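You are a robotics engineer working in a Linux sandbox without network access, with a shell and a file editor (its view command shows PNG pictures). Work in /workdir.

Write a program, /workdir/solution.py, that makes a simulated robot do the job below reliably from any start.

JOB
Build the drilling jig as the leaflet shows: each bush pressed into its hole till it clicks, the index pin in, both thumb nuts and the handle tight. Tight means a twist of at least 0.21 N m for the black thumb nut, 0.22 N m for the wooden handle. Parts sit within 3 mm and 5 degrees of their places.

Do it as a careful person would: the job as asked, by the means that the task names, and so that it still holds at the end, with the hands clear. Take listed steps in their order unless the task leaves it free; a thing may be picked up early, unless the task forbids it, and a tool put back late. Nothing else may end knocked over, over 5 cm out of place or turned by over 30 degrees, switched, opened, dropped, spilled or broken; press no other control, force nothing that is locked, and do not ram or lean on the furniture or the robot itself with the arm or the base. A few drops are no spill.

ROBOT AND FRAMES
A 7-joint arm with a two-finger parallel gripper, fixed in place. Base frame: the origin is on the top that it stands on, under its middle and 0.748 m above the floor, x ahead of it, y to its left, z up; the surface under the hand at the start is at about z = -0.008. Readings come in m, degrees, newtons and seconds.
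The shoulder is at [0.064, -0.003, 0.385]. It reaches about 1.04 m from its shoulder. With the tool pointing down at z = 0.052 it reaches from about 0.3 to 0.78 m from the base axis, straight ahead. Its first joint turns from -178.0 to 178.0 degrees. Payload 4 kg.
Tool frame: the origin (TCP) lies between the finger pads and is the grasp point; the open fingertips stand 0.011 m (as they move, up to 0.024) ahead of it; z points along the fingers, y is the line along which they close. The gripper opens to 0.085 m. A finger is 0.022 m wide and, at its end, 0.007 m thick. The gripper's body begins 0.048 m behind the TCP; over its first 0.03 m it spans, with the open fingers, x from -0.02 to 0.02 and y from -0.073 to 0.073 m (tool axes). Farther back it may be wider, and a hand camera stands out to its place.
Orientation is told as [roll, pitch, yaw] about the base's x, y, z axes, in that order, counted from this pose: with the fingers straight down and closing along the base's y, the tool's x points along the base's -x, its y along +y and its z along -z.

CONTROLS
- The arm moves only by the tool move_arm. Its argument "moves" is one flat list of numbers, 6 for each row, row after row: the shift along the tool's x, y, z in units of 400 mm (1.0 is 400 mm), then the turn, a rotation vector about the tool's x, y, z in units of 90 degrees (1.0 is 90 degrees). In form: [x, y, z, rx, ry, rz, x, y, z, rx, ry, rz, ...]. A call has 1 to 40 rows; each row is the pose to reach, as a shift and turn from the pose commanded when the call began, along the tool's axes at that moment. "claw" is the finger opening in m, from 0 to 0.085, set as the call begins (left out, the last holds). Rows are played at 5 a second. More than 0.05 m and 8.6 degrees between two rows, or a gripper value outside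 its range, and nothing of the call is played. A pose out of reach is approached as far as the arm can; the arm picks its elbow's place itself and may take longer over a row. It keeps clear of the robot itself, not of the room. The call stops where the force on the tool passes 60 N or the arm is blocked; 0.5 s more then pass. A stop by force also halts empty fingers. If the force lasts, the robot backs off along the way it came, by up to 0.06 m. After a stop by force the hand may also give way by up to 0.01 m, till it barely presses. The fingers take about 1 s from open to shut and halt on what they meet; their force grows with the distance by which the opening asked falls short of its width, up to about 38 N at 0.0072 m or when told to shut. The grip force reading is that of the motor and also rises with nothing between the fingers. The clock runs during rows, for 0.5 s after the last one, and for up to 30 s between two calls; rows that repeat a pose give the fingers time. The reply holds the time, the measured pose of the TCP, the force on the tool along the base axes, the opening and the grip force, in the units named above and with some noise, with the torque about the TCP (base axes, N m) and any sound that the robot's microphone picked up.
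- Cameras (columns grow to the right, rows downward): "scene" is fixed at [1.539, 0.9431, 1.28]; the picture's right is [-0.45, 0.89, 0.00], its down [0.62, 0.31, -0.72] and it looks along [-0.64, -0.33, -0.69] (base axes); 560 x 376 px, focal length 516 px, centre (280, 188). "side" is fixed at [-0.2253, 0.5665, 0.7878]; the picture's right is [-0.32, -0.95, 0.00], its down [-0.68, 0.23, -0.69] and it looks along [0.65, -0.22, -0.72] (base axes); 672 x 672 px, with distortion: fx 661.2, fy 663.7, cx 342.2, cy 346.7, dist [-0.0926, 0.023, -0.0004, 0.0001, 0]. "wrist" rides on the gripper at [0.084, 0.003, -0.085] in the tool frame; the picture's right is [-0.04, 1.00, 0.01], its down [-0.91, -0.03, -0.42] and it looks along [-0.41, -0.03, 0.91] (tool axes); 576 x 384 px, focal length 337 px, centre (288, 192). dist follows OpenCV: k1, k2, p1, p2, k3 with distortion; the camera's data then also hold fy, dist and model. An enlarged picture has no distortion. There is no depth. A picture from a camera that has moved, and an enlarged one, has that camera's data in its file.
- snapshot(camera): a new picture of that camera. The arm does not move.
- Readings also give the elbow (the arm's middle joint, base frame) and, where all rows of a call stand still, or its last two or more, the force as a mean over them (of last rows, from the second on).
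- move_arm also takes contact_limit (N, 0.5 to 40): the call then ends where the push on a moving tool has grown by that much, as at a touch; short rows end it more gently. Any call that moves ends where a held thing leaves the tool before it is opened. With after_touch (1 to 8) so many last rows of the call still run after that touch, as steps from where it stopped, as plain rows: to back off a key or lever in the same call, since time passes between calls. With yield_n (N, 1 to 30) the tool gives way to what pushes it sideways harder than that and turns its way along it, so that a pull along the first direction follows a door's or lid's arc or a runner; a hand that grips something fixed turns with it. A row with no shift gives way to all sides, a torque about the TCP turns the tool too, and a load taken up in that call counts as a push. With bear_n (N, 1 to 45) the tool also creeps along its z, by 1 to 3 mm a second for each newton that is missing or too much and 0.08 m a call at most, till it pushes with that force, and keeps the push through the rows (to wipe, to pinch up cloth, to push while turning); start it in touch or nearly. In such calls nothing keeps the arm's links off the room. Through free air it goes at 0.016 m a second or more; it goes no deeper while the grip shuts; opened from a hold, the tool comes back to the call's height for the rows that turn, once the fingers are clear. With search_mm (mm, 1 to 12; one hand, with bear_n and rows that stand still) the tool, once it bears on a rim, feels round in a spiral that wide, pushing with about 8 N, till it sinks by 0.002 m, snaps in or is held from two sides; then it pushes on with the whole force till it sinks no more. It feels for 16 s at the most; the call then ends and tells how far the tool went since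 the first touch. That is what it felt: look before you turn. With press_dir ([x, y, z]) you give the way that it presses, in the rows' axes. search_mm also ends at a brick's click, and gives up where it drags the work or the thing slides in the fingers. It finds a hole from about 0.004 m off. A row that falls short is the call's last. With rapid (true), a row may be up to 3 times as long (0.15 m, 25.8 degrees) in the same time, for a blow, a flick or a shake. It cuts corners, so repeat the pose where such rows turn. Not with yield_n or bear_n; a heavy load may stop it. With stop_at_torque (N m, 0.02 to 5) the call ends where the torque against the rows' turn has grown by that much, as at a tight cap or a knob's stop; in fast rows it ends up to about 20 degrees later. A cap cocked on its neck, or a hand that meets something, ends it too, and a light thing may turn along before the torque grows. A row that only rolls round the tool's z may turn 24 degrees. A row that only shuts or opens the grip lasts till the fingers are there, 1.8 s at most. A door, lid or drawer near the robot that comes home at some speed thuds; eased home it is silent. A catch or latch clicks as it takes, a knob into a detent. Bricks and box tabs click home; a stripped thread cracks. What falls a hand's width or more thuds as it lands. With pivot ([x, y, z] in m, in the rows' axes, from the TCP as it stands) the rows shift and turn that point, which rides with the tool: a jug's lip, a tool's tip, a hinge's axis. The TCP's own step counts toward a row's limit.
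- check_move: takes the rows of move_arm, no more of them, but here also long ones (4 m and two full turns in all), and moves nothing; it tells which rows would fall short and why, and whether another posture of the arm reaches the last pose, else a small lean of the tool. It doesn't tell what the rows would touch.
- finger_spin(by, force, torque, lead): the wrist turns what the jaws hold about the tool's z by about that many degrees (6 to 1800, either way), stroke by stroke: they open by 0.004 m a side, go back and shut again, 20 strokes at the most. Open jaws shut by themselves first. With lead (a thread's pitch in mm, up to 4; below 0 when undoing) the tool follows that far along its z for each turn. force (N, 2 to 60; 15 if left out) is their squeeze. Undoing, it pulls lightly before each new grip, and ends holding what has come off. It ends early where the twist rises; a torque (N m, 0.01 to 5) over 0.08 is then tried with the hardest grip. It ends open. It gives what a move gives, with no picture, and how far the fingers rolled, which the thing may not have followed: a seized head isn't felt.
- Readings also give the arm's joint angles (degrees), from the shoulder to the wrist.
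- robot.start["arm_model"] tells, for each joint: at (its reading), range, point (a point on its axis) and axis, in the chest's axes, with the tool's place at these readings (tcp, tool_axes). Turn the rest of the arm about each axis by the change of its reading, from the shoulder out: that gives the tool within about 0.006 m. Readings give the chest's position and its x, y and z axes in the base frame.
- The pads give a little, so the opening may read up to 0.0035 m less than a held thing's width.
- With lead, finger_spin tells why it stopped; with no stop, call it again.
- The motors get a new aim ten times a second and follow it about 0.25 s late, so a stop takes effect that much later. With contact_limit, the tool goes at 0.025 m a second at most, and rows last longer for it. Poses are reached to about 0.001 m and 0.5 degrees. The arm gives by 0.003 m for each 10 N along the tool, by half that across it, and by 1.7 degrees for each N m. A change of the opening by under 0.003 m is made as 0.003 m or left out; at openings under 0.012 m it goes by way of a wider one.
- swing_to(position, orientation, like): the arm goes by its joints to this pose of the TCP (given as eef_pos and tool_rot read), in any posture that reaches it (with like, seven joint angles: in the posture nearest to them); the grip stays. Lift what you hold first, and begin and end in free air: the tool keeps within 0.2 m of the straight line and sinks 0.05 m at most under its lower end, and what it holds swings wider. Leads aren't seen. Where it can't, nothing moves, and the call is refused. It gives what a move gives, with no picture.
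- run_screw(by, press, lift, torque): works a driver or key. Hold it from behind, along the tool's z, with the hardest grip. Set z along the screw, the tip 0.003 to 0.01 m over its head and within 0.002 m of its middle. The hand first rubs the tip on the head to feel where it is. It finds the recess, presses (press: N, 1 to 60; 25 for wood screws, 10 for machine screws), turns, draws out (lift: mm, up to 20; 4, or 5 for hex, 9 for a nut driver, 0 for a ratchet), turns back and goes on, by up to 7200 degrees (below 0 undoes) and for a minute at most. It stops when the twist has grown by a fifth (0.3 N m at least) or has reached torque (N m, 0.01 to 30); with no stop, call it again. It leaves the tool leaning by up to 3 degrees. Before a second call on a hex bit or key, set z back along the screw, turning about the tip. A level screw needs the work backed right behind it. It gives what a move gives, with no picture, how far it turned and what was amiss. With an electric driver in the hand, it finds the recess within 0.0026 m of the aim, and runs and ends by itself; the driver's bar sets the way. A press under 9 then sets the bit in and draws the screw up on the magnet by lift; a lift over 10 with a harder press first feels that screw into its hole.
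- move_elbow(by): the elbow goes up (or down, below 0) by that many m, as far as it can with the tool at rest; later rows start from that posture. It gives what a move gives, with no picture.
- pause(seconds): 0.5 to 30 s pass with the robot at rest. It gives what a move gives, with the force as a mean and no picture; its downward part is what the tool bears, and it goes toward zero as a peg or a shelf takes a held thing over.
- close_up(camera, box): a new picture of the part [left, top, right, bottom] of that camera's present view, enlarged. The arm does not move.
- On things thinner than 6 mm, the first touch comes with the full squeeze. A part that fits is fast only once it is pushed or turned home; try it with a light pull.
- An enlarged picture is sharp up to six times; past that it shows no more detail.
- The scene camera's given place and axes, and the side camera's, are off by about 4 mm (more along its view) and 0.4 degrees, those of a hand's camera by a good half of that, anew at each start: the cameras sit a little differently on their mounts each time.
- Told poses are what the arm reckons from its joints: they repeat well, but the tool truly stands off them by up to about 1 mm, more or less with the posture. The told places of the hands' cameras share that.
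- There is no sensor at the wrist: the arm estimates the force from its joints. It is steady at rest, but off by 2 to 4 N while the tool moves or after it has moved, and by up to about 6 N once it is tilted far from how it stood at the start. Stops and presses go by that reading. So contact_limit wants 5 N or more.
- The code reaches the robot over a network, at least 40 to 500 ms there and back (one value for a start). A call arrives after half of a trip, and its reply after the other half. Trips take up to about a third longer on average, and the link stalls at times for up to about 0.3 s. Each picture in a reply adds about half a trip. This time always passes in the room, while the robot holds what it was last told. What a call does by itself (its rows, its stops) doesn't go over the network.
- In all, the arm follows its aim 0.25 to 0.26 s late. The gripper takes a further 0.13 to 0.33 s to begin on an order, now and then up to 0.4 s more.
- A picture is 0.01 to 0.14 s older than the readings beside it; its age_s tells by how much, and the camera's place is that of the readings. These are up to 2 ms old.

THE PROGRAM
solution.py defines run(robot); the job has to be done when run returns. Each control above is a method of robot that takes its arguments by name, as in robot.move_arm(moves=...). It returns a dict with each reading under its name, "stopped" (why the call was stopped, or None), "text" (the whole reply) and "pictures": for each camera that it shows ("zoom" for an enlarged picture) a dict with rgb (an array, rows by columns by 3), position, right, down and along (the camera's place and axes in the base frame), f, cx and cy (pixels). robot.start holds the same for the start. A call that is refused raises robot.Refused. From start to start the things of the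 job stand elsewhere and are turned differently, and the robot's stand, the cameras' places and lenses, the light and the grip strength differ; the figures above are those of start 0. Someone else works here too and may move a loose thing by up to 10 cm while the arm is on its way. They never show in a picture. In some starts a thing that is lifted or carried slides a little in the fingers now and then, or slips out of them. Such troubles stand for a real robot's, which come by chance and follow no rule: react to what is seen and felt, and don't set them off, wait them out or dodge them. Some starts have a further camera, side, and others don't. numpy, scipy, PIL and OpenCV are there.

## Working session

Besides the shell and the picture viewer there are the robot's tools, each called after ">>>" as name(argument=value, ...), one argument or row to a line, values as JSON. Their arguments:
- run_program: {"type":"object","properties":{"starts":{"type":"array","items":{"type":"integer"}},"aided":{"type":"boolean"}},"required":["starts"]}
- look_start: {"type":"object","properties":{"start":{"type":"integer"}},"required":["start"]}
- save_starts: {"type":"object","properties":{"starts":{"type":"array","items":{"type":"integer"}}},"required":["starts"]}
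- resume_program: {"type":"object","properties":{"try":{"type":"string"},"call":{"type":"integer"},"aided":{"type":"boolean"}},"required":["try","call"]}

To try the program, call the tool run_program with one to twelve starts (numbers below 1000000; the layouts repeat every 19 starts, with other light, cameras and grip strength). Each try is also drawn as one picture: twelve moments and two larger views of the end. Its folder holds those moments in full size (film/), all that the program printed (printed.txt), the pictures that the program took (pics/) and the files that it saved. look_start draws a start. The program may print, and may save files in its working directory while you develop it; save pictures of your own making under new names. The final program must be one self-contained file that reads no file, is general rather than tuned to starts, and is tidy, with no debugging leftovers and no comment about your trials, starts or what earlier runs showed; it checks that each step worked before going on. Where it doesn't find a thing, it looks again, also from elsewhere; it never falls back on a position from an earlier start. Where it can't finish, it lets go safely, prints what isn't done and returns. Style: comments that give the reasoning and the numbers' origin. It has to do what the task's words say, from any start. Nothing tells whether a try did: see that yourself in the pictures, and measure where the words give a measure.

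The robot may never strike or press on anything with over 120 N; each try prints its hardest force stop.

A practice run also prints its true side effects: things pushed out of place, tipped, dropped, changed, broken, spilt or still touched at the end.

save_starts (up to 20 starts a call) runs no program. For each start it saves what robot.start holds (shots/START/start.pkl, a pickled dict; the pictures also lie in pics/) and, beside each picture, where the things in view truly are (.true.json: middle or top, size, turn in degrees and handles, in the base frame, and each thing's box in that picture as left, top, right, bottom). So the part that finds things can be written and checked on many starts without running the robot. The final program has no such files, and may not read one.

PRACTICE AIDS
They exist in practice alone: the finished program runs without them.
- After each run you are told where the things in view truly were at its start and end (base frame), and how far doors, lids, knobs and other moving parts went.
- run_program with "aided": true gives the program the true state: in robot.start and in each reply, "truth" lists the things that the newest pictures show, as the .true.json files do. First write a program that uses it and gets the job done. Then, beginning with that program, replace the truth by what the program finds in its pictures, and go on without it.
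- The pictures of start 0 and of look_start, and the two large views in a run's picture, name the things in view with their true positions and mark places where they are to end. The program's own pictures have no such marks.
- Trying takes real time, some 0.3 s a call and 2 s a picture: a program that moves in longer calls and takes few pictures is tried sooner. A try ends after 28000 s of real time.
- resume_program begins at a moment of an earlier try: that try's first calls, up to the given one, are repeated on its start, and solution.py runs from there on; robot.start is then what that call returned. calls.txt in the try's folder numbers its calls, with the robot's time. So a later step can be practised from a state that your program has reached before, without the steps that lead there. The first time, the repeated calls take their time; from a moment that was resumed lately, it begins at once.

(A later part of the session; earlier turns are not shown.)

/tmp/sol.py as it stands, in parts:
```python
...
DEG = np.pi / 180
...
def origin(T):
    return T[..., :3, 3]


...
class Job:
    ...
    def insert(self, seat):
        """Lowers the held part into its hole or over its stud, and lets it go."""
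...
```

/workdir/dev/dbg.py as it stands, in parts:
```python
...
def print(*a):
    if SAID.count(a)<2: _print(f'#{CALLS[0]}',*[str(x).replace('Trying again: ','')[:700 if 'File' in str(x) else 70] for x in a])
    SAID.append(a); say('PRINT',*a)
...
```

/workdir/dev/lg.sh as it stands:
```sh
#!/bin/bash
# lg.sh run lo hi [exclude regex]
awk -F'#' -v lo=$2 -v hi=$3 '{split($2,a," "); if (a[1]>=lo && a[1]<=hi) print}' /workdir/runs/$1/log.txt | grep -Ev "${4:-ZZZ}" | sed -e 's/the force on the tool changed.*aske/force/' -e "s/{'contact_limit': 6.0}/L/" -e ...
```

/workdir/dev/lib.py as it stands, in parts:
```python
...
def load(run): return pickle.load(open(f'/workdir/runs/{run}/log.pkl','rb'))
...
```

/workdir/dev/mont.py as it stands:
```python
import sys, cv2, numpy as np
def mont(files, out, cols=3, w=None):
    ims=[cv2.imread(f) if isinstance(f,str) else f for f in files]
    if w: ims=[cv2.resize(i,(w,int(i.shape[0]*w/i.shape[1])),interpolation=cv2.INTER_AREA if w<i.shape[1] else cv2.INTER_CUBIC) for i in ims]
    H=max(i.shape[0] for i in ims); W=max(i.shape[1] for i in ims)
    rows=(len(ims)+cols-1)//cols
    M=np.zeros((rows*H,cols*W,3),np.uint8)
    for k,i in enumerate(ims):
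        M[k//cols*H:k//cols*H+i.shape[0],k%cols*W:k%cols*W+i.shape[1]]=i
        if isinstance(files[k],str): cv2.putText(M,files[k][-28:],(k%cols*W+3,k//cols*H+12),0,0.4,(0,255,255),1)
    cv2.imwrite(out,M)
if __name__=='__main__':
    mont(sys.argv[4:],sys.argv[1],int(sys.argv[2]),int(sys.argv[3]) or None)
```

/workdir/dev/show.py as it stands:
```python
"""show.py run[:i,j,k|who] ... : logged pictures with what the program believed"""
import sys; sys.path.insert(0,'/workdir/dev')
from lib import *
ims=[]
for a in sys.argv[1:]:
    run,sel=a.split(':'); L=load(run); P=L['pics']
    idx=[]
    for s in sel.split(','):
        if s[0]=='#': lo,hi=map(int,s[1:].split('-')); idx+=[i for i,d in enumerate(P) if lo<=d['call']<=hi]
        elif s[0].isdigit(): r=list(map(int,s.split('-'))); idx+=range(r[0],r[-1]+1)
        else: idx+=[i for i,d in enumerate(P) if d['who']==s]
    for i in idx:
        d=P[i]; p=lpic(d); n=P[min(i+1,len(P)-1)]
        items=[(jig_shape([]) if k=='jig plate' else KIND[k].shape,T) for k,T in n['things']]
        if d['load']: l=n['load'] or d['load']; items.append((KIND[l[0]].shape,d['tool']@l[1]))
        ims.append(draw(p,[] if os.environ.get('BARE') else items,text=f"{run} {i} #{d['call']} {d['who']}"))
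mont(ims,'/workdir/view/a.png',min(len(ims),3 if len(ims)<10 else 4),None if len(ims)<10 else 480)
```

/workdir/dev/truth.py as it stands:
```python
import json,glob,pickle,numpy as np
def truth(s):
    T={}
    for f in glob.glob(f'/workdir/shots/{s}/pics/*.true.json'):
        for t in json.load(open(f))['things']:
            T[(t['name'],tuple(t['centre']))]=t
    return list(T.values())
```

>>> run_program(
  starts=[1,2,3,4,5,6,7,11,12,14],
)

```text
start 1: the program ran to its end; ended at 2125 s after 910 calls; force stops 0; side effects: none; picture: runs/014_start1/film.png
truly, at the start (base frame, m): jig plate middle [0.534, 0.14, 0.025], turned 40.0 degrees; red index pin middle [0.483, -0.107, 0.014], turned -146.0 degrees; beech fence middle [0.521, 0.287, 0.003], turned 46.0 degrees; aluminium spacer middle [0.656, 0.317, -0.002], turned 129.0 degrees; aluminium spacer middle [0.679, 0.139, -0.002], turned -8.0 degrees; gold drill bush middle [0.368, 0.013, 0.003], turned -138.0 degrees; gold drill bush middle [0.345, 0.052, 0.003], turned 169.0 degrees; silver drill bush middle [0.293, 0.026, 0.003], turned 118.0 degrees; silver drill bush middle [0.255, -0.131, 0.003], turned -28.0 degrees; silver drill bush middle [0.468, -0.193, 0.003], turned -173.0 degrees; silver drill bush middle [0.324, 0.127, 0.003], turned -55.0 degrees; gold drill bush middle [0.53, -0.126, 0.003], turned -161.0 degrees; black thumb nut middle [0.739, 0.28, 0.003], turned 24.0 degrees; black thumb nut middle [0.661, 0.37, 0.003], turned 109.0 degrees; wooden handle middle [0.784, 0.11, 0.012], turned -37.0 degrees; leaflet middle [0.277, 0.292, 0.127], turned 43.0 degrees
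truly, at the end (base frame, m): jig plate middle [0.533, 0.14, 0.025], turned 40.0 degrees; red index pin middle [0.47, 0.04, 0.02], turned -104.0 degrees; beech fence middle [0.512, 0.166, 0.027], turned 40.0 degrees; aluminium spacer middle [0.447, 0.112, 0.04], turned 134.0 degrees; aluminium spacer middle [0.577, 0.221, 0.04], turned -88.0 degrees; gold drill bush middle [0.519, 0.082, 0.016], turned -35.0 degrees; gold drill bush middle [0.495, 0.062, 0.016], turned 43.0 degrees; silver drill bush middle [0.544, 0.103, 0.016], turned 88.0 degrees; silver drill bush middle [0.568, 0.123, 0.016], turned 103.0 degrees; silver drill bush middle [0.593, 0.144, 0.016], turned 96.0 degrees; silver drill bush middle [0.617, 0.165, 0.016], turned 59.0 degrees; gold drill bush middle [0.642, 0.185, 0.016], turned -66.0 degrees; black thumb nut middle [0.446, 0.112, 0.053], turned 7.0 degrees; black thumb nut middle [0.576, 0.221, 0.053], turned 87.0 degrees; wooden handle middle [0.511, 0.167, 0.067], turned -31.0 degrees; leaflet middle [0.277, 0.292, 0.127], turned 43.0 degrees
#226 the silver bush slipped out of the fingers.
#791 the thumb nut on the right stud does not go in.
#910 The jig is built.
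#910 real 1832 cpu 130 pics 194

start 2: the program ran to its end; ended at 2338 s after 1085 calls; force stops 0; side effects: none; picture: runs/014_start2/film.png
truly, at the start (base frame, m): jig plate middle [0.171, -0.552, 0.028], turned -46.0 degrees; red index pin middle [-0.198, -0.35, 0.017], turned 152.0 degrees; beech fence middle [0.309, -0.525, 0.006], turned -43.0 degrees; aluminium spacer middle [0.491, -0.577, 0.001], turned 42.0 degrees; aluminium spacer middle [0.032, -0.592, 0.001], turned 87.0 degrees; gold drill bush middle [0.073, -0.331, 0.006], turned -64.0 degrees; gold drill bush middle [-0.008, -0.57, 0.006], turned -74.0 degrees; silver drill bush middle [0.073, -0.645, 0.006], turned 76.0 degrees; silver drill bush middle [0.194, -0.399, 0.006], turned 29.0 degrees; silver drill bush middle [0.027, -0.258, 0.006], turned 1.0 degrees; silver drill bush middle [0.152, -0.336, 0.006], turned -120.0 degrees; gold drill bush middle [-0.045, -0.61, 0.006], turned -34.0 degrees; black thumb nut middle [0.317, -0.756, 0.006], turned -26.0 degrees; black thumb nut middle [0.161, -0.712, 0.006], turned 161.0 degrees; wooden handle middle [0.39, -0.729, 0.015], turned -108.0 degrees; drilled block middle [-0.033, -0.399, 0.008], turned -46.0 degrees
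truly, at the end (base frame, m): jig plate middle [0.171, -0.552, 0.028], turned -46.0 degrees; red index pin middle [0.069, -0.495, 0.023], turned -10.0 degrees; beech fence middle [0.197, -0.527, 0.03], turned -46.0 degrees; aluminium spacer middle [0.256, -0.589, 0.043], turned 41.0 degrees; aluminium spacer middle [0.138, -0.465, 0.043], turned 112.0 degrees; gold drill bush middle [0.223, -0.657, 0.019], turned -115.0 degrees; gold drill bush middle [0.091, -0.518, 0.019], turned 0.0 degrees; silver drill bush middle [0.201, -0.634, 0.019], turned 158.0 degrees; silver drill bush middle [0.179, -0.611, 0.019], turned 135.0 degrees; silver drill bush middle [0.135, -0.564, 0.019], turned 100.0 degrees; silver drill bush middle [0.157, -0.587, 0.019], turned 37.0 degrees; gold drill bush middle [0.113, -0.541, 0.019], turned -4.0 degrees; black thumb nut middle [0.138, -0.466, 0.056], turned -66.0 degrees; black thumb nut middle [0.255, -0.589, 0.056], turned 151.0 degrees; wooden handle middle [0.197, -0.527, 0.07], turned -150.0 degrees; leaflet middle [0.362, -0.356, 0.129], turned -48.0 degrees
#75 the gold bush is not seen where it was in the fingers.
#105 the gold bush slipped out of the fingers.
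#561 the index pin is not where it was.
#644 the index pin in hole 1 does not go in.
#731 the index pin in hole 1 does not go in.
#837 the fingers did not shut squarely on the spacer.
#1081 The jig is built.
#1081 real 1928 cpu 152 pics 227

start 3: the program ran to its end; ended at 1733 s after 704 calls; force stops 0; side effects: none; picture: runs/014_start3/film.png
truly, at the start (base frame, m): jig plate middle [0.364, -0.152, 0.022], turned -173.0 degrees; red index pin middle [0.509, -0.295, 0.011], turned 144.0 degrees; beech fence middle [0.337, -0.262, 0.0], turned 3.0 degrees; aluminium spacer middle [0.074, -0.354, -0.005], turned -6.0 degrees; aluminium spacer middle [0.117, -0.198, -0.005], turned 141.0 degrees; gold drill bush middle [0.778, -0.041, 0.0], turned -51.0 degrees; gold drill bush middle [0.755, -0.096, 0.0], turned 80.0 degrees; silver drill bush middle [0.527, -0.027, 0.0], turned 165.0 degrees; silver drill bush middle [0.401, -0.03, 0.0], turned 154.0 degrees; silver drill bush middle [0.397, 0.037, 0.0], turned -128.0 degrees; silver drill bush middle [0.671, 0.041, 0.0], turned 120.0 degrees; gold drill bush middle [0.583, -0.216, 0.0], turned -8.0 degrees; black thumb nut middle [0.112, -0.439, 0.0], turned 84.0 degrees; black thumb nut middle [0.151, -0.104, 0.0], turned 41.0 degrees; wooden handle middle [0.029, -0.272, 0.008], turned -92.0 degrees; leaflet middle [0.393, -0.436, 0.123], turned -176.0 degrees
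truly, at the end (base frame, m): jig plate middle [0.364, -0.152, 0.022], turned -173.0 degrees; red index pin middle [0.471, -0.104, 0.017], turned 149.0 degrees; beech fence middle [0.369, -0.187, 0.023], turned 7.0 degrees; aluminium spacer middle [0.453, -0.176, 0.036], turned 29.0 degrees; aluminium spacer middle [0.284, -0.197, 0.036], turned 176.0 degrees; gold drill bush middle [0.407, -0.111, 0.013], turned -24.0 degrees; gold drill bush middle [0.249, -0.131, 0.013], turned 21.0 degrees; silver drill bush middle [0.344, -0.119, 0.013], turned 20.0 degrees; silver drill bush middle [0.376, -0.115, 0.013], turned 20.0 degrees; silver drill bush middle [0.312, -0.123, 0.013], turned 20.0 degrees; silver drill bush middle [0.28, -0.127, 0.013], turned 7.0 degrees; gold drill bush middle [0.439, -0.108, 0.013], turned 53.0 degrees; black thumb nut middle [0.453, -0.176, 0.049], turned 127.0 degrees; black thumb nut middle [0.284, -0.197, 0.049], turned 42.0 degrees; wooden handle middle [0.368, -0.187, 0.063], turned 18.0 degrees; leaflet middle [0.393, -0.436, 0.123], turned -176.0 degrees
#704 The jig is built.
#704 real 1521 cpu 92 pics 140

start 4: the program ran to its end; ended at 1162 s after 727 calls; force stops 0; side effects: none; picture: runs/014_start4/film.png
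truly, at the start (base frame, m): jig plate middle [0.55, 0.131, 0.023], turned -135.0 degrees; red index pin middle [0.521, 0.385, 0.012], turned -156.0 degrees; beech fence middle [0.628, 0.056, 0.001], turned -139.0 degrees; aluminium spacer middle [0.247, -0.147, -0.004], turned -72.0 degrees; aluminium spacer middle [0.344, 0.018, -0.004], turned -3.0 degrees; gold drill bush middle [0.731, 0.507, 0.001], turned 116.0 degrees; gold drill bush middle [0.365, 0.154, 0.001], turned -24.0 degrees; silver drill bush middle [0.754, 0.206, 0.001], turned 107.0 degrees; silver drill bush middle [0.856, 0.28, 0.001], turned -53.0 degrees; silver drill bush middle [0.515, 0.243, 0.001], turned -131.0 degrees; silver drill bush middle [0.921, 0.317, 0.001], turned 5.0 degrees; gold drill bush middle [0.525, 0.477, 0.001], turned 134.0 degrees; black thumb nut middle [0.506, -0.088, 0.001], turned 175.0 degrees; black thumb nut middle [0.468, -0.165, 0.001], turned 85.0 degrees; wooden handle middle [0.414, -0.06, 0.01], turned -104.0 degrees; leaflet middle [0.727, -0.059, 0.124], turned -134.0 degrees
truly, at the end (base frame, m): jig plate middle [0.55, 0.131, 0.023], turned -135.0 degrees; red index pin middle [0.521, 0.385, 0.012], turned -156.0 degrees; beech fence middle [0.628, 0.056, 0.001], turned -139.0 degrees; aluminium spacer middle [0.247, -0.147, -0.004], turned -72.0 degrees; aluminium spacer middle [0.344, 0.018, -0.004], turned -3.0 degrees; gold drill bush middle [0.446, 0.076, 0.014], turned 81.0 degrees; gold drill bush middle [0.582, 0.212, 0.014], turned -63.0 degrees; silver drill bush middle [0.767, 0.209, 0.001], turned 15.0 degrees; silver drill bush middle [0.492, 0.122, 0.014], turned -65.0 degrees; silver drill bush middle [0.537, 0.167, 0.014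], turned 165.0 degrees; silver drill bush middle [0.514, 0.144, 0.014], turned 49.0 degrees; gold drill bush middle [0.559, 0.189, 0.014], turned 169.0 degrees; black thumb nut middle [0.506, -0.088, 0.001], turned 175.0 degrees; black thumb nut middle [0.468, -0.165, 0.001], turned 85.0 degrees; wooden handle middle [0.414, -0.06, 0.01], turned -104.0 degrees; drilled block middle [0.691, 0.348, 0.003], turned -134.0 degrees
#298 the fingers did not shut squarely on the silver bush.
#315 the arm did not get to its place.
#376 the fingers did not shut squarely on the silver bush.
#432 the arm did not get to its place.
#507 the silver bush is not seen where it was in the fingers.
#722 Giving up: the fingers did not shut squarely on the silver bush.
#724 Not done: the silver bush in hole 7, the index pin in hole 1, the fenc
#724 real 831 cpu 111 pics 148

start 5: the program ran to its end; ended at 1947 s after 788 calls; force stops 0; side effects: none; picture: runs/014_start5/film.png
truly, at the start (base frame, m): jig plate middle [0.545, -0.028, 0.025], turned 152.0 degrees; red index pin middle [0.414, -0.19, 0.014], turned -143.0 degrees; beech fence middle [0.424, 0.159, 0.003], turned -138.0 degrees; aluminium spacer middle [0.631, 0.137, -0.002], turned -24.0 degrees; aluminium spacer middle [0.738, 0.029, -0.002], turned -92.0 degrees; gold drill bush middle [0.154, -0.035, 0.003], turned -171.0 degrees; gold drill bush middle [0.41, -0.122, 0.003], turned -124.0 degrees; silver drill bush middle [0.192, -0.175, 0.003], turned -64.0 degrees; silver drill bush middle [0.353, -0.194, 0.003], turned 53.0 degrees; silver drill bush middle [0.296, 0.049, 0.003], turned 144.0 degrees; silver drill bush middle [0.243, -0.007, 0.003], turned 68.0 degrees; gold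 drill bush middle [0.325, -0.236, 0.003], turned 90.0 degrees; black thumb nut middle [0.74, 0.234, 0.003], turned 101.0 degrees; black thumb nut middle [0.551, 0.323, 0.003], turned 105.0 degrees; wooden handle middle [0.679, 0.207, 0.011], turned -153.0 degrees; leaflet middle [0.307, 0.321, 0.126], turned 40.0 degrees
truly, at the end (base frame, m): jig plate middle [0.545, -0.029, 0.025], turned 152.0 degrees; red index pin middle [0.661, -0.051, 0.02], turned -94.0 degrees; beech fence middle [0.529, -0.06, 0.027], turned 152.0 degrees; aluminium spacer middle [0.604, -0.1, 0.04], turned -110.0 degrees; aluminium spacer middle [0.453, -0.02, 0.04], turned -6.0 degrees; gold drill bush middle [0.604, -0.02, 0.016], turned -163.0 degrees; gold drill bush middle [0.632, -0.035, 0.016], turned 152.0 degrees; silver drill bush middle [0.519, 0.025, 0.016], turned 79.0 degrees; silver drill bush middle [0.491, 0.04, 0.016], turned -40.0 degrees; silver drill bush middle [0.547, 0.01, 0.016], turned 68.0 degrees; silver drill bush middle [0.576, -0.005, 0.016], turned 79.0 degrees; gold drill bush middle [0.462, 0.055, 0.016], turned 1.0 degrees; black thumb nut middle [0.454, -0.02, 0.053], turned 54.0 degrees; black thumb nut middle [0.604, -0.099, 0.053], turned 34.0 degrees; wooden handle middle [0.529, -0.06, 0.067], turned 28.0 degrees; drilled block middle [0.307, -0.111, 0.005], turned 42.0 degrees
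#153 the gold bush slipped out of the fingers.
#788 The jig is built.
#788 real 1655 cpu 117 pics 163

start 6: the program ran to its end; ended at 1902 s after 876 calls; force stops 0; side effects: none; picture: runs/014_start6/film.png
truly, at the start (base frame, m): jig plate middle [0.495, 0.086, 0.023], turned 42.0 degrees; red index pin middle [0.199, -0.008, 0.012], turned -150.0 degrees; beech fence middle [0.462, 0.21, 0.001], turned 42.0 degrees; aluminium spacer middle [0.79, 0.218, -0.004], turned 128.0 degrees; aluminium spacer middle [0.687, 0.153, -0.004], turned 31.0 degrees; gold drill bush middle [0.594, -0.185, 0.001], turned -112.0 degrees; gold drill bush middle [0.203, -0.232, 0.001], turned 158.0 degrees; silver drill bush middle [0.3, -0.021, 0.001], turned -83.0 degrees; silver drill bush middle [0.424, -0.298, 0.001], turned -7.0 degrees; silver drill bush middle [0.59, -0.06, 0.001], turned 72.0 degrees; silver drill bush middle [0.327, 0.124, 0.001], turned -7.0 degrees; gold drill bush middle [0.284, -0.252, 0.001], turned -174.0 degrees; black thumb nut middle [0.577, 0.01, 0.001], turned 80.0 degrees; black thumb nut middle [0.638, -0.035, 0.001], turned 27.0 degrees; wooden handle middle [0.72, 0.347, 0.01], turned -29.0 degrees; drilled block middle [0.353, -0.13, 0.003], turned 47.0 degrees
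truly, at the end (base frame, m): jig plate middle [0.495, 0.086, 0.023], turned 42.0 degrees; red index pin middle [0.435, -0.014, 0.018], turned -108.0 degrees; beech fence middle [0.472, 0.113, 0.025], turned 42.0 degrees; aluminium spacer middle [0.536, 0.169, 0.038], turned 139.0 degrees; aluminium spacer middle [0.408, 0.056, 0.038], turned 28.0 degrees; gold drill bush middle [0.602, 0.135, 0.014], turned -64.0 degrees; gold drill bush middle [0.459, 0.007, 0.014], turned -51.0 degrees; silver drill bush middle [0.578, 0.114, 0.014], turned 0.0 degrees; silver drill bush middle [0.554, 0.092, 0.014], turned 102.0 degrees; silver drill bush middle [0.531, 0.071, 0.014], turned 53.0 degrees; silver drill bush middle [0.507, 0.05, 0.014], turned -81.0 degrees; gold drill bush middle [0.483, 0.028, 0.014], turned -34.0 degrees; black thumb nut middle [0.409, 0.056, 0.051], turned 79.0 degrees; black thumb nut middle [0.535, 0.169, 0.051], turned 31.0 degrees; wooden handle middle [0.472, 0.113, 0.065], turned -19.0 degrees; leaflet middle [0.277, 0.277, 0.125], turned 46.0 degrees
#336 the silver bush is not where it was.
#523 the silver bush in hole 7 does not go in.
#876 The jig is built.
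#876 real 1734 cpu 140 pics 201

start 7: the program ran to its end; ended at 2176 s after 1021 calls; force stops 0; side effects: none; picture: runs/014_start7/film.png
truly, at the start (base frame, m): jig plate middle [0.497, 0.093, 0.026], turned 44.0 degrees; red index pin middle [0.611, -0.048, 0.015], turned -127.0 degrees; beech fence middle [0.411, 0.16, 0.004], turned 44.0 degrees; aluminium spacer middle [0.668, 0.331, -0.001], turned -43.0 degrees; aluminium spacer middle [0.824, 0.326, -0.001], turned -101.0 degrees; gold drill bush middle [0.251, 0.014, 0.004], turned 127.0 degrees; gold drill bush middle [0.311, 0.027, 0.004], turned -66.0 degrees; silver drill bush middle [0.419, -0.239, 0.004], turned 79.0 degrees; silver drill bush middle [0.491, -0.069, 0.004], turned -82.0 degrees; silver drill bush middle [0.231, -0.236, 0.004], turned 26.0 degrees; silver drill bush middle [0.607, 0.035, 0.004], turned -103.0 degrees; gold drill bush middle [0.431, -0.165, 0.004], turned -94.0 degrees; black thumb nut middle [0.804, 0.002, 0.004], turned 125.0 degrees; black thumb nut middle [0.69, 0.268, 0.004], turned -81.0 degrees; wooden handle middle [0.7, 0.072, 0.013], turned 156.0 degrees; leaflet middle [0.291, 0.265, 0.127], turned 44.0 degrees
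truly, at the end (base frame, m): jig plate middle [0.497, 0.094, 0.026], turned 44.0 degrees; red index pin middle [0.441, -0.008, 0.021], turned -125.0 degrees; beech fence middle [0.473, 0.12, 0.028], turned 44.0 degrees; aluminium spacer middle [0.534, 0.179, 0.041], turned -24.0 degrees; aluminium spacer middle [0.412, 0.06, 0.041], turned 4.0 degrees; gold drill bush middle [0.464, 0.013, 0.017], turned 43.0 degrees; gold drill bush middle [0.602, 0.147, 0.017], turned -146.0 degrees; silver drill bush middle [0.51, 0.058, 0.017], turned 56.0 degrees; silver drill bush middle [0.556, 0.102, 0.017], turned -136.0 degrees; silver drill bush middle [0.579, 0.124, 0.017], turned -149.0 degrees; silver drill bush middle [0.533, 0.08, 0.017], turned 75.0 degrees; gold drill bush middle [0.487, 0.035, 0.017], turned 40.0 degrees; black thumb nut middle [0.534, 0.178, 0.054], turned 141.0 degrees; black thumb nut middle [0.412, 0.06, 0.054], turned -118.0 degrees; wooden handle middle [0.473, 0.119, 0.068], turned 56.0 degrees; leaflet middle [0.291, 0.265, 0.127], turned 44.0 degrees
#103 the fingers did not shut squarely on the gold bush.
#123 the gold bush slipped out of the fingers.
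#202 the fingers did not shut squarely on the gold bush.
#329 the gold bush slipped out of the fingers.
#564 the silver bush slipped out of the fingers.
#1020 The jig is built.
#1020 real 1823 cpu 186 pics 227

start 11: the program ran to its end; ended at 1836 s after 835 calls; force stops 0; side effects: none; picture: runs/014_start11/film.png
truly, at the start (base frame, m): jig plate middle [0.138, -0.556, 0.03], turned 126.0 degrees; red index pin middle [-0.131, -0.365, 0.019], turned 149.0 degrees; beech fence middle [0.268, -0.339, 0.008], turned -38.0 degrees; aluminium spacer middle [0.222, -0.404, 0.003], turned -27.0 degrees; aluminium spacer middle [0.358, -0.652, 0.003], turned 59.0 degrees; gold drill bush middle [-0.081, -0.555, 0.008], turned -119.0 degrees; gold drill bush middle [0.058, -0.255, 0.008], turned -56.0 degrees; silver drill bush middle [0.096, -0.186, 0.008], turned -161.0 degrees; silver drill bush middle [-0.024, -0.163, 0.008], turned 11.0 degrees; silver drill bush middle [0.138, -0.312, 0.008], turned 166.0 degrees; silver drill bush middle [-0.134, -0.263, 0.008], turned 178.0 degrees; gold drill bush middle [0.044, -0.155, 0.008], turned -20.0 degrees; black thumb nut middle [0.455, -0.523, 0.008], turned -72.0 degrees; black thumb nut middle [0.533, -0.604, 0.008], turned -124.0 degrees; wooden handle middle [0.28, -0.437, 0.017], turned -42.0 degrees; leaflet middle [0.329, -0.183, 0.132], turned -40.0 degrees
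truly, at the end (base frame, m): jig plate middle [0.138, -0.556, 0.03], turned 126.0 degrees; red index pin middle [0.232, -0.627, 0.025], turned -156.0 degrees; beech fence middle [0.11, -0.577, 0.032], turned -54.0 degrees; aluminium spacer middle [0.159, -0.645, 0.045], turned -32.0 degrees; aluminium spacer middle [0.061, -0.506, 0.045], turned 44.0 degrees; gold drill bush middle [0.102, -0.444, 0.021], turned -159.0 degrees; gold drill bush middle [0.195, -0.575, 0.021], turned 114.0 degrees; silver drill bush middle [0.176, -0.549, 0.021], turned 174.0 degrees; silver drill bush middle [0.157, -0.523, 0.021], turned -180.0 degrees; silver drill bush middle [0.139, -0.497, 0.021], turned -160.0 degrees; silver drill bush middle [0.12, -0.47, 0.021], turned 141.0 degrees; gold drill bush middle [0.213, -0.601, 0.021], turned 24.0 degrees; black thumb nut middle [0.159, -0.645, 0.058], turned -109.0 degrees; black thumb nut middle [0.06, -0.507, 0.058], turned 157.0 degrees; wooden handle middle [0.11, -0.576, 0.072], turned -14.0 degrees; drilled block middle [-0.004, -0.317, 0.01], turned -39.0 degrees
#137 the gold bush is not seen where it was in the fingers.
#632 the spacer slipped out of the fingers.
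#834 The jig is built.
#834 real 1639 cpu 104 pics 163

start 12: the program ran to its end; ended at 2177 s after 907 calls; force stops 0; side effects: none; picture: runs/014_start12/film.png
truly, at the start (base frame, m): jig plate middle [0.714, 0.16, 0.03], turned -39.0 degrees; red index pin middle [0.621, 0.062, 0.019], turned 41.0 degrees; beech fence middle [0.429, 0.264, 0.008], turned 55.0 degrees; aluminium spacer middle [0.544, 0.37, 0.003], turned -62.0 degrees; aluminium spacer middle [0.91, 0.334, 0.003], turned 3.0 degrees; gold drill bush middle [0.294, -0.049, 0.008], turned 33.0 degrees; gold drill bush middle [0.5, -0.132, 0.008], turned -69.0 degrees; silver drill bush middle [0.27, 0.05, 0.008], turned -2.0 degrees; silver drill bush middle [0.316, 0.079, 0.008], turned -156.0 degrees; silver drill bush middle [0.528, 0.064, 0.008], turned 142.0 degrees; silver drill bush middle [0.56, -0.108, 0.008], turned -23.0 degrees; gold drill bush middle [0.42, 0.146, 0.008], turned -112.0 degrees; black thumb nut middle [0.52, 0.172, 0.008], turned 69.0 degrees; black thumb nut middle [0.703, 0.383, 0.008], turned -132.0 degrees; wooden handle middle [0.823, 0.358, 0.017], turned 14.0 degrees; leaflet middle [0.364, 0.41, 0.132], turned 50.0 degrees
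truly, at the end (base frame, m): jig plate middle [0.688, 0.136, 0.03], turned -60.0 degrees; red index pin middle [0.601, 0.215, 0.025], turned 30.0 degrees; beech fence middle [0.717, 0.154, 0.032], turned -60.0 degrees; aluminium spacer middle [0.674, 0.226, 0.045], turned -97.0 degrees; aluminium spacer middle [0.76, 0.08, 0.045], turned -88.0 degrees; gold drill bush middle [0.633, 0.16, 0.022], turned 93.0 degrees; gold drill bush middle [0.714, 0.022, 0.022], turned 135.0 degrees; silver drill bush middle [0.649, 0.132, 0.022], turned 71.0 degrees; silver drill bush middle [0.682, 0.077, 0.022], turned -106.0 degrees; silver drill bush middle [0.665, 0.104, 0.022], turned -93.0 degrees; silver drill bush middle [0.698, 0.049, 0.022], turned 107.0 degrees; gold drill bush middle [0.617, 0.187, 0.022], turned -91.0 degrees; black thumb nut middle [0.761, 0.08, 0.058], turned 38.0 degrees; black thumb nut middle [0.675, 0.227, 0.058], turned -160.0 degrees; wooden handle middle [0.718, 0.154, 0.072], turned -98.0 degrees; drilled block middle [0.456, -0.033, 0.01], turned 50.0 degrees
#162 the gold bush is not where it was.
#406 the silver bush is not where it was.
#435 the silver bush is not where it was.
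#904 The jig is built.
#904 real 1890 cpu 190 pics 236

start 14: the program ran to its end; ended at 2057 s after 883 calls; force stops 0; side effects: none; picture: runs/014_start14/film.png
truly, at the start (base frame, m): jig plate middle [0.478, 0.218, 0.029], turned 177.0 degrees; red index pin middle [0.648, 0.159, 0.018], turned 11.0 degrees; beech fence middle [0.452, 0.082, 0.007], turned -167.0 degrees; aluminium spacer middle [0.489, 0.352, 0.002], turned -86.0 degrees; aluminium spacer middle [0.065, 0.245, 0.002], turned 30.0 degrees; gold drill bush middle [0.752, 0.117, 0.007], turned -104.0 degrees; gold drill bush middle [0.707, 0.072, 0.007], turned -138.0 degrees; silver drill bush middle [0.721, 0.364, 0.007], turned -137.0 degrees; silver drill bush middle [0.631, 0.06, 0.007], turned 80.0 degrees; silver drill bush middle [0.74, 0.033, 0.007], turned 4.0 degrees; silver drill bush middle [0.451, 0.389, 0.007], turned 159.0 degrees; gold drill bush middle [0.545, 0.328, 0.007], turned -168.0 degrees; black thumb nut middle [0.574, 0.38, 0.007], turned 72.0 degrees; black thumb nut middle [0.247, 0.304, 0.007], turned 146.0 degrees; wooden handle middle [0.218, 0.07, 0.016], turned -147.0 degrees; leaflet middle [0.498, -0.074, 0.13], turned -176.0 degrees
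truly, at the end (base frame, m): jig plate middle [0.478, 0.217, 0.029], turned 177.0 degrees; red index pin middle [0.592, 0.246, 0.024], turned 22.0 degrees; beech fence middle [0.476, 0.182, 0.031], turned 177.0 degrees; aluminium spacer middle [0.561, 0.177, 0.044], turned -134.0 degrees; aluminium spacer middle [0.391, 0.188, 0.044], turned -2.0 degrees; gold drill bush middle [0.528, 0.249, 0.02], turned 99.0 degrees; gold drill bush middle [0.368, 0.259, 0.02], turned -15.0 degrees; silver drill bush middle [0.4, 0.257, 0.02], turned 150.0 degrees; silver drill bush middle [0.464, 0.253, 0.02], turned 130.0 degrees; silver drill bush middle [0.432, 0.255, 0.02], turned 92.0 degrees; silver drill bush middle [0.496, 0.251, 0.02], turned 101.0 degrees; gold drill bush middle [0.56, 0.248, 0.02], turned 149.0 degrees; black thumb nut middle [0.561, 0.177, 0.057], turned 37.0 degrees; black thumb nut middle [0.391, 0.188, 0.057], turned 101.0 degrees; wooden handle middle [0.476, 0.182, 0.071], turned 57.0 degrees; leaflet middle [0.498, -0.074, 0.13], turned -176.0 degrees
#878 The jig is built.
#878 real 1781 cpu 162 pics 203
```

```bash
cd /workdir; dev/lg.sh 014_start4 270 440 "identify|find_flat|track pic[0-9]* [FA]|view" | head -90
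```

```text
 432.2 #270 . move_arm L [536.1 166.8 52.8] F [-0.5, -0.6, 0.2] Tz 0.13 w 0.0 stopped in row 17: the force on the tool changed by as much as was ask 
 432.2 #270 = 0.001194 [0.3s]
 432.2 #270 press(the silver bush in hole 4)
 434.3 #272 . move_arm {} [536.6 167. 52.7] F [-4.1, -2.0, 11.8] Tz 0.14 w 0.0 
 435.2 #273 . move_arm {} [536.7 167.2 52.7] F [-6.1, -2.7, 17.8] Tz 0.15 w 0.0 
 436.2 #274 . move_arm {} [536.8 167.1 52.6] F [-8.1, -3.4, 23.7] Tz 0.15 w 0.0 
 437.2 #275 . move_arm {} [536.9 167.2 52.5] F [-10.0, -4.1, 29.5] Tz 0.15 w 0.0 
 438.2 #276 . move_arm {} [536.2 166.9 51.6] F [-11.3, -3.9, 33.1] Tz 0.12 w 0.0 {'heard': 'snap'}
 439.3 #277 . pause {'seconds': 0.5} [536.3 166.9 51.6] F [-11.2, -3.9, 33.1] Tz 0.12 w 0.0 
 442.3 #279 . move_arm L [536.2 167.7 51.8] F [-0.4, 0.5, 0.0] Tz 0.15 w 0.0 stopped in row 6: force 
 442.3 #279 = 0.0001939 [0.0s]
 442.3 #279 assemble(the silver bush in hole 5)
 442.3 #279 take(<silver bush [747.6 216.8 0.5] t90.0 y-73.3>, the silver bush in hole 5)
 442.3 #279 inspect(<silver bush [747.6 216.8 0.5] t90.0 y-73.3>)
 451.1 #285 = <silver bush [749.8 219. 0.5] t90.0 y-73.4> [1.5s]
 451.1 #285 plan(<silver bush [749.8 219. 0.5] t90.0 y-73.4>, the silver bush in hole 5) = grasp 17.1 lean 35 o42 w18 hold [14.4 0. 32.8] t125.0 y180.0 [0.2s]
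 467.4 #291 track pic75 Turn d [-0.46 0.98 0.03] 0.04 share 0.98
 473.8 #296 . move_arm L [755. 189.8 18.7] F [-0.7, -1.9, 0.3] Tz 0.19 w 0.0425 
 476.7 #298 PRINT Trying again: the fingers did not shut squarely on the silver bush.
 476.7 #298 assemble(the silver bush in hole 5)
 476.7 #298 take(<silver bush [861.9 264.8 0.5] t90.0 y126.9>, the silver bush in hole 5)
 476.7 #298 inspect(<silver bush [861.9 264.8 0.5] t90.0 y126.9>)
 484.4 #304 = <silver bush [863.9 268.2 0.5] t90.0 y126.5> [1.4s]
 484.4 #304 plan(<silver bush [863.9 268.2 0.5] t90.0 y126.5>, the silver bush in hole 5) = grasp 15.8 lean 45 o42 w18 hold [10.6 -0. 35.2] t135.0 y-180.0 [0.2s]
 503.9 #311 track pic78 Turn d [0.98 0.66 0.07] 0.13 share 0.99
 507.5 #315 PRINT Trying again: the arm did not get to its place.
 507.5 #315 assemble(the silver bush in hole 5)
 507.5 #315 take(<silver bush [933.6 317.6 0.5] t90.0 y-175.0>, the silver bush in hole 5)
 507.5 #315 inspect(<silver bush [933.6 317.6 0.5] t90.0 y-175.0>)
 512.0 #319 = <silver bush [934.9 318.3 0.5] t90.0 y-174.9> [1.4s]
 512.0 #319 plan(<silver bush [934.9 318.3 0.5] t90.0 y-174.9>, the silver bush in hole 5) = grasp 10.5 lean 45 o42 w18 hold [10.6 0. 35.2] t135.0 y-180.0 [0.2s]
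 517.1 #322 track pic81 Turn d [ 0.25 -3.29 -0.01] -3.09 share 0.68
 523.5 #327 . move_arm L [902.6 312.9 17.8] F [-1.6, 0.9, 0.7] Tz -0.02 w 0.0421 
 526.5 #329 = True [1.8s]
 526.5 #329 insert(the silver bush in hole 5)
 526.5 #330 track_in_hand pic82 ndar d [-0.07 0.03 -0.1 ] [-0. 0.03 0. ] share 0.87
 526.5 #330 ROUTE 3 maxz 0.22 off 0.02 len 0.72 direct 0.41 dq 103
 537.0 #335 track_in_hand pic83 ndar d [-0.07 0. 0.16] [-0. 0.11 0. ] share 0.86
 543.1 #341 . move_arm L [522.8 158.8 42.4] F [-0.6, 1.5, -0.5] Tz 0.2 w 0.018 
 543.1 #341 LETGO silver bush along,across,up [-0.31 0. 10.37] cam slant 71 F [-1. -1.27]
 544.3 #342 feel(the silver bush in hole 5)
 557.5 #349 . move_arm L [514. 144.4 52.9] F [0.2, -0.8, 0.4] Tz 0.11 w 0.0 stopped in row 19: the force on the tool changed by as much as was ask 
 557.5 #349 = 0.001268 [0.3s]
 557.5 #349 press(the silver bush in hole 5)
 559.5 #351 . move_arm {} [514.3 144.3 52.7] F [-2.9, -2.5, 12.4] Tz 0.14 w 0.0 
 560.4 #352 . move_arm {} [514.3 144.3 52.6] F [-4.6, -3.1, 18.5] Tz 0.15 w 0.0 
 561.4 #353 . move_arm {} [514.3 144.4 52.5] F [-6.3, -3.7, 24.6] Tz 0.14 w 0.0 
 562.4 #354 . move_arm {} [513.8 144.1 51.7] F [-8.6, -3.2, 29.2] Tz 0.09 w 0.0 {'heard': 'snap'}
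 563.5 #355 . pause {'seconds': 0.5} [513.8 144.1 51.7] F [-8.4, -3.1, 28.9] Tz 0.1 w 0.0 
 566.3 #357 . move_arm L [514.4 144.4 51.7] F [0.6, -0.3, 1.5] Tz 0.15 w 0.0 stopped in row 5: force 
 566.3 #357 = 6.786e-05 [0.0s]
 566.3 #357 assemble(the silver bush in hole 6)
 566.3 #357 take(<silver bush [749.3 220. 0.5] t90.0 y-73.4>, the silver bush in hole 6)
 566.3 #357 inspect(<silver bush [749.3 220. 0.5] t90.0 y-73.4>)
 576.5 #363 = <silver bush [756.8 221.3 0.5] t90.0 y-73.0> [1.6s]
 576.5 #363 plan(<silver bush [756.8 221.3 0.5] t90.0 y-73.0>, the silver bush in hole 6) = grasp 18.2 lean 35 o42 w18 hold [14.4 0. 32.8] t125.0 y-180.0 [0.2s]
 593.4 #369 track pic88 Turn d [-0.59 0.56 0.01] 0.08 share 0.98
 599.8 #374 . move_arm L [761.6 192.1 19.9] F [-1.1, -0.8, 0.0] Tz 0.12 w 0.0425 
 602.6 #376 PRINT Trying again: the fingers did not shut squarely on the silver bush.
 602.6 #376 assemble(the silver bush in hole 6)
 602.6 #376 take(<silver bush [864.9 268.9 0.6] t90.0 y126.6>, the silver bush in hole 6)
 602.6 #376 inspect(<silver bush [864.9 268.9 0.6] t90.0 y126.6>)
 610.2 #382 = <silver bush [863.8 268.2 0.6] t90.0 y126.4> [1.4s]
 610.2 #382 plan(<silver bush [863.8 268.2 0.6] t90.0 y126.4>, the silver bush in hole 6) = grasp 15.8 lean 45 o42 w18 hold [10.6 0. 35.2] t135.0 y-180.0 [0.2s]
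 629.9 #389 track pic91 Turn d [1.17 0.53 0.09] 0.26 share 0.98
 636.5 #394 . move_arm L [843.2 292.5 18.6] F [-1.3, 1.9, 0.3] Tz -0.07 w 0.0421 
 639.4 #396 PRINT Trying again: the fingers did not shut squarely on the silver bush.
 639.4 #396 assemble(the silver bush in hole 6)
 639.4 #396 take(<silver bush [756.2 221.8 0.5] t90.0 y-72.9>, the silver bush in hole 6)
 639.4 #396 inspect(<silver bush [756.2 221.8 0.5] t90.0 y-72.9>)
 646.3 #402 = <silver bush [755.6 220.6 0.5] t90.0 y-73.0> [1.6s]
 646.3 #402 plan(<silver bush [755.6 220.6 0.5] t90.0 y-73.0>, the silver bush in hole 6) = grasp 18.0 lean 35 o42 w18 hold [14.4 0. 32.8] t125.0 y-180.0 [0.2s]
 662.6 #408 track pic94 Turn d [-0.76 1.09 0. ] 0.05 share 0.99
 670.1 #413 . move_arm L [760. 192.2 19.4] F [-0.2, -2.0, -1.0] Tz 0.06 w 0.0428 
 672.9 #415 PRINT Trying again: the fingers did not shut squarely on the silver bush.
 672.9 #415 assemble(the silver bush in hole 6)
 672.9 #415 take(<silver bush [865. 268.8 0.7] t90.0 y126.7>, the silver bush in hole 6)
 672.9 #415 inspect(<silver bush [865. 268.8 0.7] t90.0 y126.7>)
 680.7 #421 = <silver bush [865.7 269.7 0.7] t90.0 y127.3> [1.4s]
 680.7 #421 plan(<silver bush [865.7 269.7 0.7] t90.0 y127.3>, the silver bush in hole 6) = grasp 15.8 lean 45 o42 w18 hold [10.6 -0. 35.2] t135.0 y180.0 [0.2s]
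 700.1 #428 track pic97 Turn d [1.17 0.62 0.08] 0.06 share 0.99
 703.6 #432 PRINT Trying again: the arm did not get to its place.
 703.6 #432 assemble(the silver bush in hole 6)
 703.6 #432 take(<silver bush [754.9 221.7 0.5] t90.0 y-73.0>, the silver bush in hole 6)
 703.6 #432 inspect(<silver bush [754.9 221.7 0.5] t90.0 y-73.0>)
 709.1 #437 = <silver bush [755.5 220.3 0.5] t90.0 y-73.9> [1.6s]
 709.1 #437 plan(<silver bush [755.5 220.3 0.5] t90.0 y-73.9>, the silver bush in hole 6) = grasp 17.9 lean 35 o42 w18 hold [14.4 0. 32.8] t125.0 y-180.0 [0.2s]
```

```bash
cd /workdir && sed -n '292,299p;312,316p' runs/014_start4/calls.txt | cut -c1-260; python3 - <<'E'
import sys; sys.path.insert(0,'dev')
from lib import *
P=load('014_start4')['pics']
for i in (75,78,81,88,91): print(i,(P[i]['q']/DEG).round(1), origin(P[i]['tool']), P[i]['width'])
print(origin(P[75]['err']))
E
dev/lg.sh 014_start4 440 730 "identify|find_flat|track pic|view|inspect|assemble|take|= <|move_arm \{" | cut -c1-150 | head -60; python3 dev/show.py 014_start4:75,78,81
```

```text
292 468.4 s move_arm
293 469.2 s move_arm
294 470.0 s move_arm
295 470.8 s move_arm
296 473.8 s move_arm
297 475.4 s move_arm
298 476.7 s move_arm
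299 478.1 s move_arm
312 504.9 s move_arm
313 505.8 s move_arm
314 506.6 s move_arm
315 507.5 s move_arm
316 510.4 s swing_to
75 [ -5.   76.6 -17.7  48.1 -22.   53.2  95.8] [0.755 0.189 0.064] 0.0425
78 [ 36.6  87.4  15.4  25.6  32.4  52.4 -83.7] [0.842 0.291 0.062] 0.0418
81 [ 25.1  83.   -0.5  36.4  41.2  22.4 -53.2] [0.903 0.316 0.062] 0.0421
88 [  0.7  76.6  -1.8  44.9 -39.   58.9 101.7] [0.763 0.191 0.065] 0.0428
91 [ 36.7  87.7  15.3  25.   33.   52.9 -84.3] [0.842 0.291 0.063] 0.0421
[-0.003  0.001  0.006]
 734.6 #450 PRINT Trying again: the fingers did not shut squarely on the silver bush.
 742.5 #456 plan(<silver bush [865.7 269.5 0.7] t90.0 y127.4>, the silver bush in hole 6) = grasp 15.8 lean 45 o42 w18 hold [10.6 0. 35.2] t135.0 y-18
 771.4 #470 PRINT Trying again: the fingers did not shut squarely on the silver bush.
 778.5 #476 plan(<silver bush [756.5 220. 0.5] t90.0 y-75.2>, the silver bush in hole 6) = grasp 18.2 lean 35 o42 w18 hold [14.4 -0. 32.8] t125.0 y-18
 805.4 #489 PRINT Trying again: the fingers did not shut squarely on the silver bush.
 813.1 #495 plan(<silver bush [866.4 269.7 0.7] t90.0 y126.6>, the silver bush in hole 6) = grasp 15.8 lean 50 o42 w18 hold [ 8.7 0. 36. ] t140.0 y-18
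 833.6 #506 = True [1.8s]
 833.6 #506 insert(the silver bush in hole 6)
 833.6 #507 track_in_hand pic110 ndar d [ 0.75 0.03 -0.67] [ 0. -0.01 -0. ] share 0.42
 833.6 #507 PRINT Trying again: the silver bush is not seen where it was in the fingers.
 833.6 #507 put_down(the silver bush in hole 6)
 833.6 #507 plan(<silver bush [539.2 268.2 0.6] t90.0 y180.0>, the silver bush in hole 6) = grasp 11.2 lean 45 o42 w18 hold [10.6 0. 35.2] t135.0 y-18
 833.6 #507 ROUTE 2 maxz 0.1 off 0.06 len 0.38 direct 0.34 dq 99
 859.9 #520 plan(<silver bush [535.1 257.7 0.6] t90.0 y154.1>, the silver bush in hole 6) = grasp 10.9 lean 45 o42 w18 hold [10.6 -0. 35.2] t135.0 y-1
 882.5 #533 = True [2.5s]
 882.5 #533 insert(the silver bush in hole 6)
 882.5 #534 track_in_hand pic114 ndar d [-0.24 0.05 -0.17] [ 0. 0.03 -0. ] share 0.87
 882.5 #534 ROUTE 3 maxz 0.16 off 0.1 len 0.49 direct 0.17 dq 133
 884.4 #535 REFUSED swing_to it found no way there; nothing moved from [ 55. 51. -1. 107. -103. -47. 31.] to [ 21. 52. -0. 101. -74. 9. -0.]
 884.4 #535 ROUTE 3 maxz 0.18 off 0.11 len 0.44 direct 0.18 dq 122
 895.3 #541 track_in_hand pic115 ndar d [-0.1 -0.03 0.47] [ 0. 1.62 -0. ] share 0.97
 901.8 #547 LETGO silver bush along,across,up [-0.26 -0.11 9.67] cam slant 72 F [-0.73 1.13]
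 903.0 #548 feel(the silver bush in hole 6)
 914.9 #555 = 0.0013 [0.3s]
 914.9 #555 press(the silver bush in hole 6)
 920.0 #560 . pause {'seconds': 0.5} [491.6 121.8 51.6] F [-8.3, -2.9, 24.3] Tz 0.11 w 0.0 
 923.0 #562 = 0 [0.0s]
 933.9 #568 plan(<silver bush [756.3 220.6 0.6] t90.0 y-75.6>, the silver bush in hole 7) = grasp 18.6 lean 35 o42 w18 hold [14.4 0. 32.8] t125.0 y-18
 949.5 #578 PRINT Trying again: the fingers did not shut squarely on the silver bush.
 955.8 #583 plan(<silver bush [756.4 220.3 0.5] t90.0 y-75.0>, the silver bush in hole 7) = grasp 18.8 lean 35 o42 w18 hold [14.4 -0. 32.8] t125.0 y-1
 972.2 #593 PRINT Trying again: the fingers did not shut squarely on the silver bush.
 978.7 #599 plan(<silver bush [756.4 220.6 0.5] t90.0 y-74.4>, the silver bush in hole 7) = grasp 18.9 lean 35 o42 w18 hold [14.4 -0. 32.8] t125.0 y-1
 995.5 #610 PRINT Trying again: the fingers did not shut squarely on the silver bush.
 1002.1 #616 plan(<silver bush [756.6 220.5 0.5] t90.0 y-74.4>, the silver bush in hole 7) = grasp 19.0 lean 35 o42 w18 hold [14.4 0. 32.8] t125.0 y-1
 1018.9 #627 PRINT Trying again: the fingers did not shut squarely on the silver bush.
 1024.5 #632 plan(<silver bush [756.5 220.3 0.5] t90.0 y-73.3>, the silver bush in hole 7) = grasp 19.2 lean 35 o42 w18 hold [14.4 0. 32.8] t125.0 y-1
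 1040.3 #642 PRINT Trying again: the fingers did not shut squarely on the silver bush.
 1048.0 #648 plan(<silver bush [756.8 220. 0.5] t90.0 y-73.2>, the silver bush in hole 7) = grasp 19.5 lean 35 o42 w18 hold [14.4 -0. 32.8] t125.0 y-1
 1064.3 #658 PRINT Trying again: the fingers did not shut squarely on the silver bush.
 1072.0 #664 plan(<silver bush [756.9 219.8 0.5] t90.0 y-72.6>, the silver bush in hole 7) = grasp 19.7 lean 35 o42 w18 hold [14.4 0. 32.8] t125.0 y18
 1089.3 #675 PRINT Trying again: the fingers did not shut squarely on the silver bush.
 1095.6 #681 plan(<silver bush [756.8 220.2 0.5] t90.0 y-73.5>, the silver bush in hole 7) = grasp 19.3 lean 35 o42 w18 hold [14.4 0. 32.8] t125.0 y18
 1111.2 #691 PRINT Trying again: the fingers did not shut squarely on the silver bush.
 1118.2 #696 plan(<silver bush [759.4 220.4 0.6] t90.0 y-74.2>, the silver bush in hole 7) = grasp 20.1 lean 35 o42 w18 hold [14.4 -0. 32.8] t125.0 y1
 1136.0 #706 PRINT Trying again: the fingers did not shut squarely on the silver bush.
 1142.6 #711 plan(<silver bush [760.3 221.1 0.6] t90.0 y-74.4>, the silver bush in hole 7) = grasp 20.2 lean 35 o42 w18 hold [14.4 0. 32.8] t125.0 y-1
 1158.8 #722 PRINT Giving up: the fingers did not shut squarely on the silver bush.
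 1161.6 #724 PRINT Not done: the silver bush in hole 7, the index pin in hole 1, the fence on the studs, the spacer on the left stud, the spacer on th
 1161.6 #724 camera error [-2.55 0.58 6.22] [-0.02 0.03 0.03] table -8.449405438312505
 1161.6 #724 leaflet [657.7 5. 125.1] [657.7 5. -7.9] t0.0 y-133.7
 1161.6 #724 jig plate [549.9 130.7 3.3] [549.9 130.7 -8.7] t0.0 y-135.0
 1161.6 #724 fence [627.8 54.6 -0.9] [627.8 54.6 -9.9] t0.0 y41.4
 1161.6 #724 drilled block [691.1 348.6 0.7] [691.1 348.6 -10.3] t0.0 y45.6
 1161.6 #724 handle [413.9 -60.9 9.2] [406.8 -90.4 3.3] t79.0 y76.5
 1161.6 #724 index pin [520.5 383.3 11.5] [520.5 383.3 -8.5] t0.0 y-2.1
 1161.6 #724 spacer [343.8 16.8 -4.5] [343.8 16.8 -8.5] t0.0 y0.0
 1161.6 #724 thumb nut [505.2 -89.1 0.5] [505.2 -89.1 -8.5] t0.0 y-1.9
 1161.6 #724 thumb nut [ 467. -166.4 0.6] [ 467. -166.4 -8.4] t0.0 y0.2
 1161.6 #724 spacer [ 247.2 -146.8 -4.5] [ 247.2 -146.8 -8.5] t0.0 y-1.2
 1161.6 #724 silver bush [763.6 207.8 0.6] [759.7 221.2 0.6] t90.0 y-74.0
```

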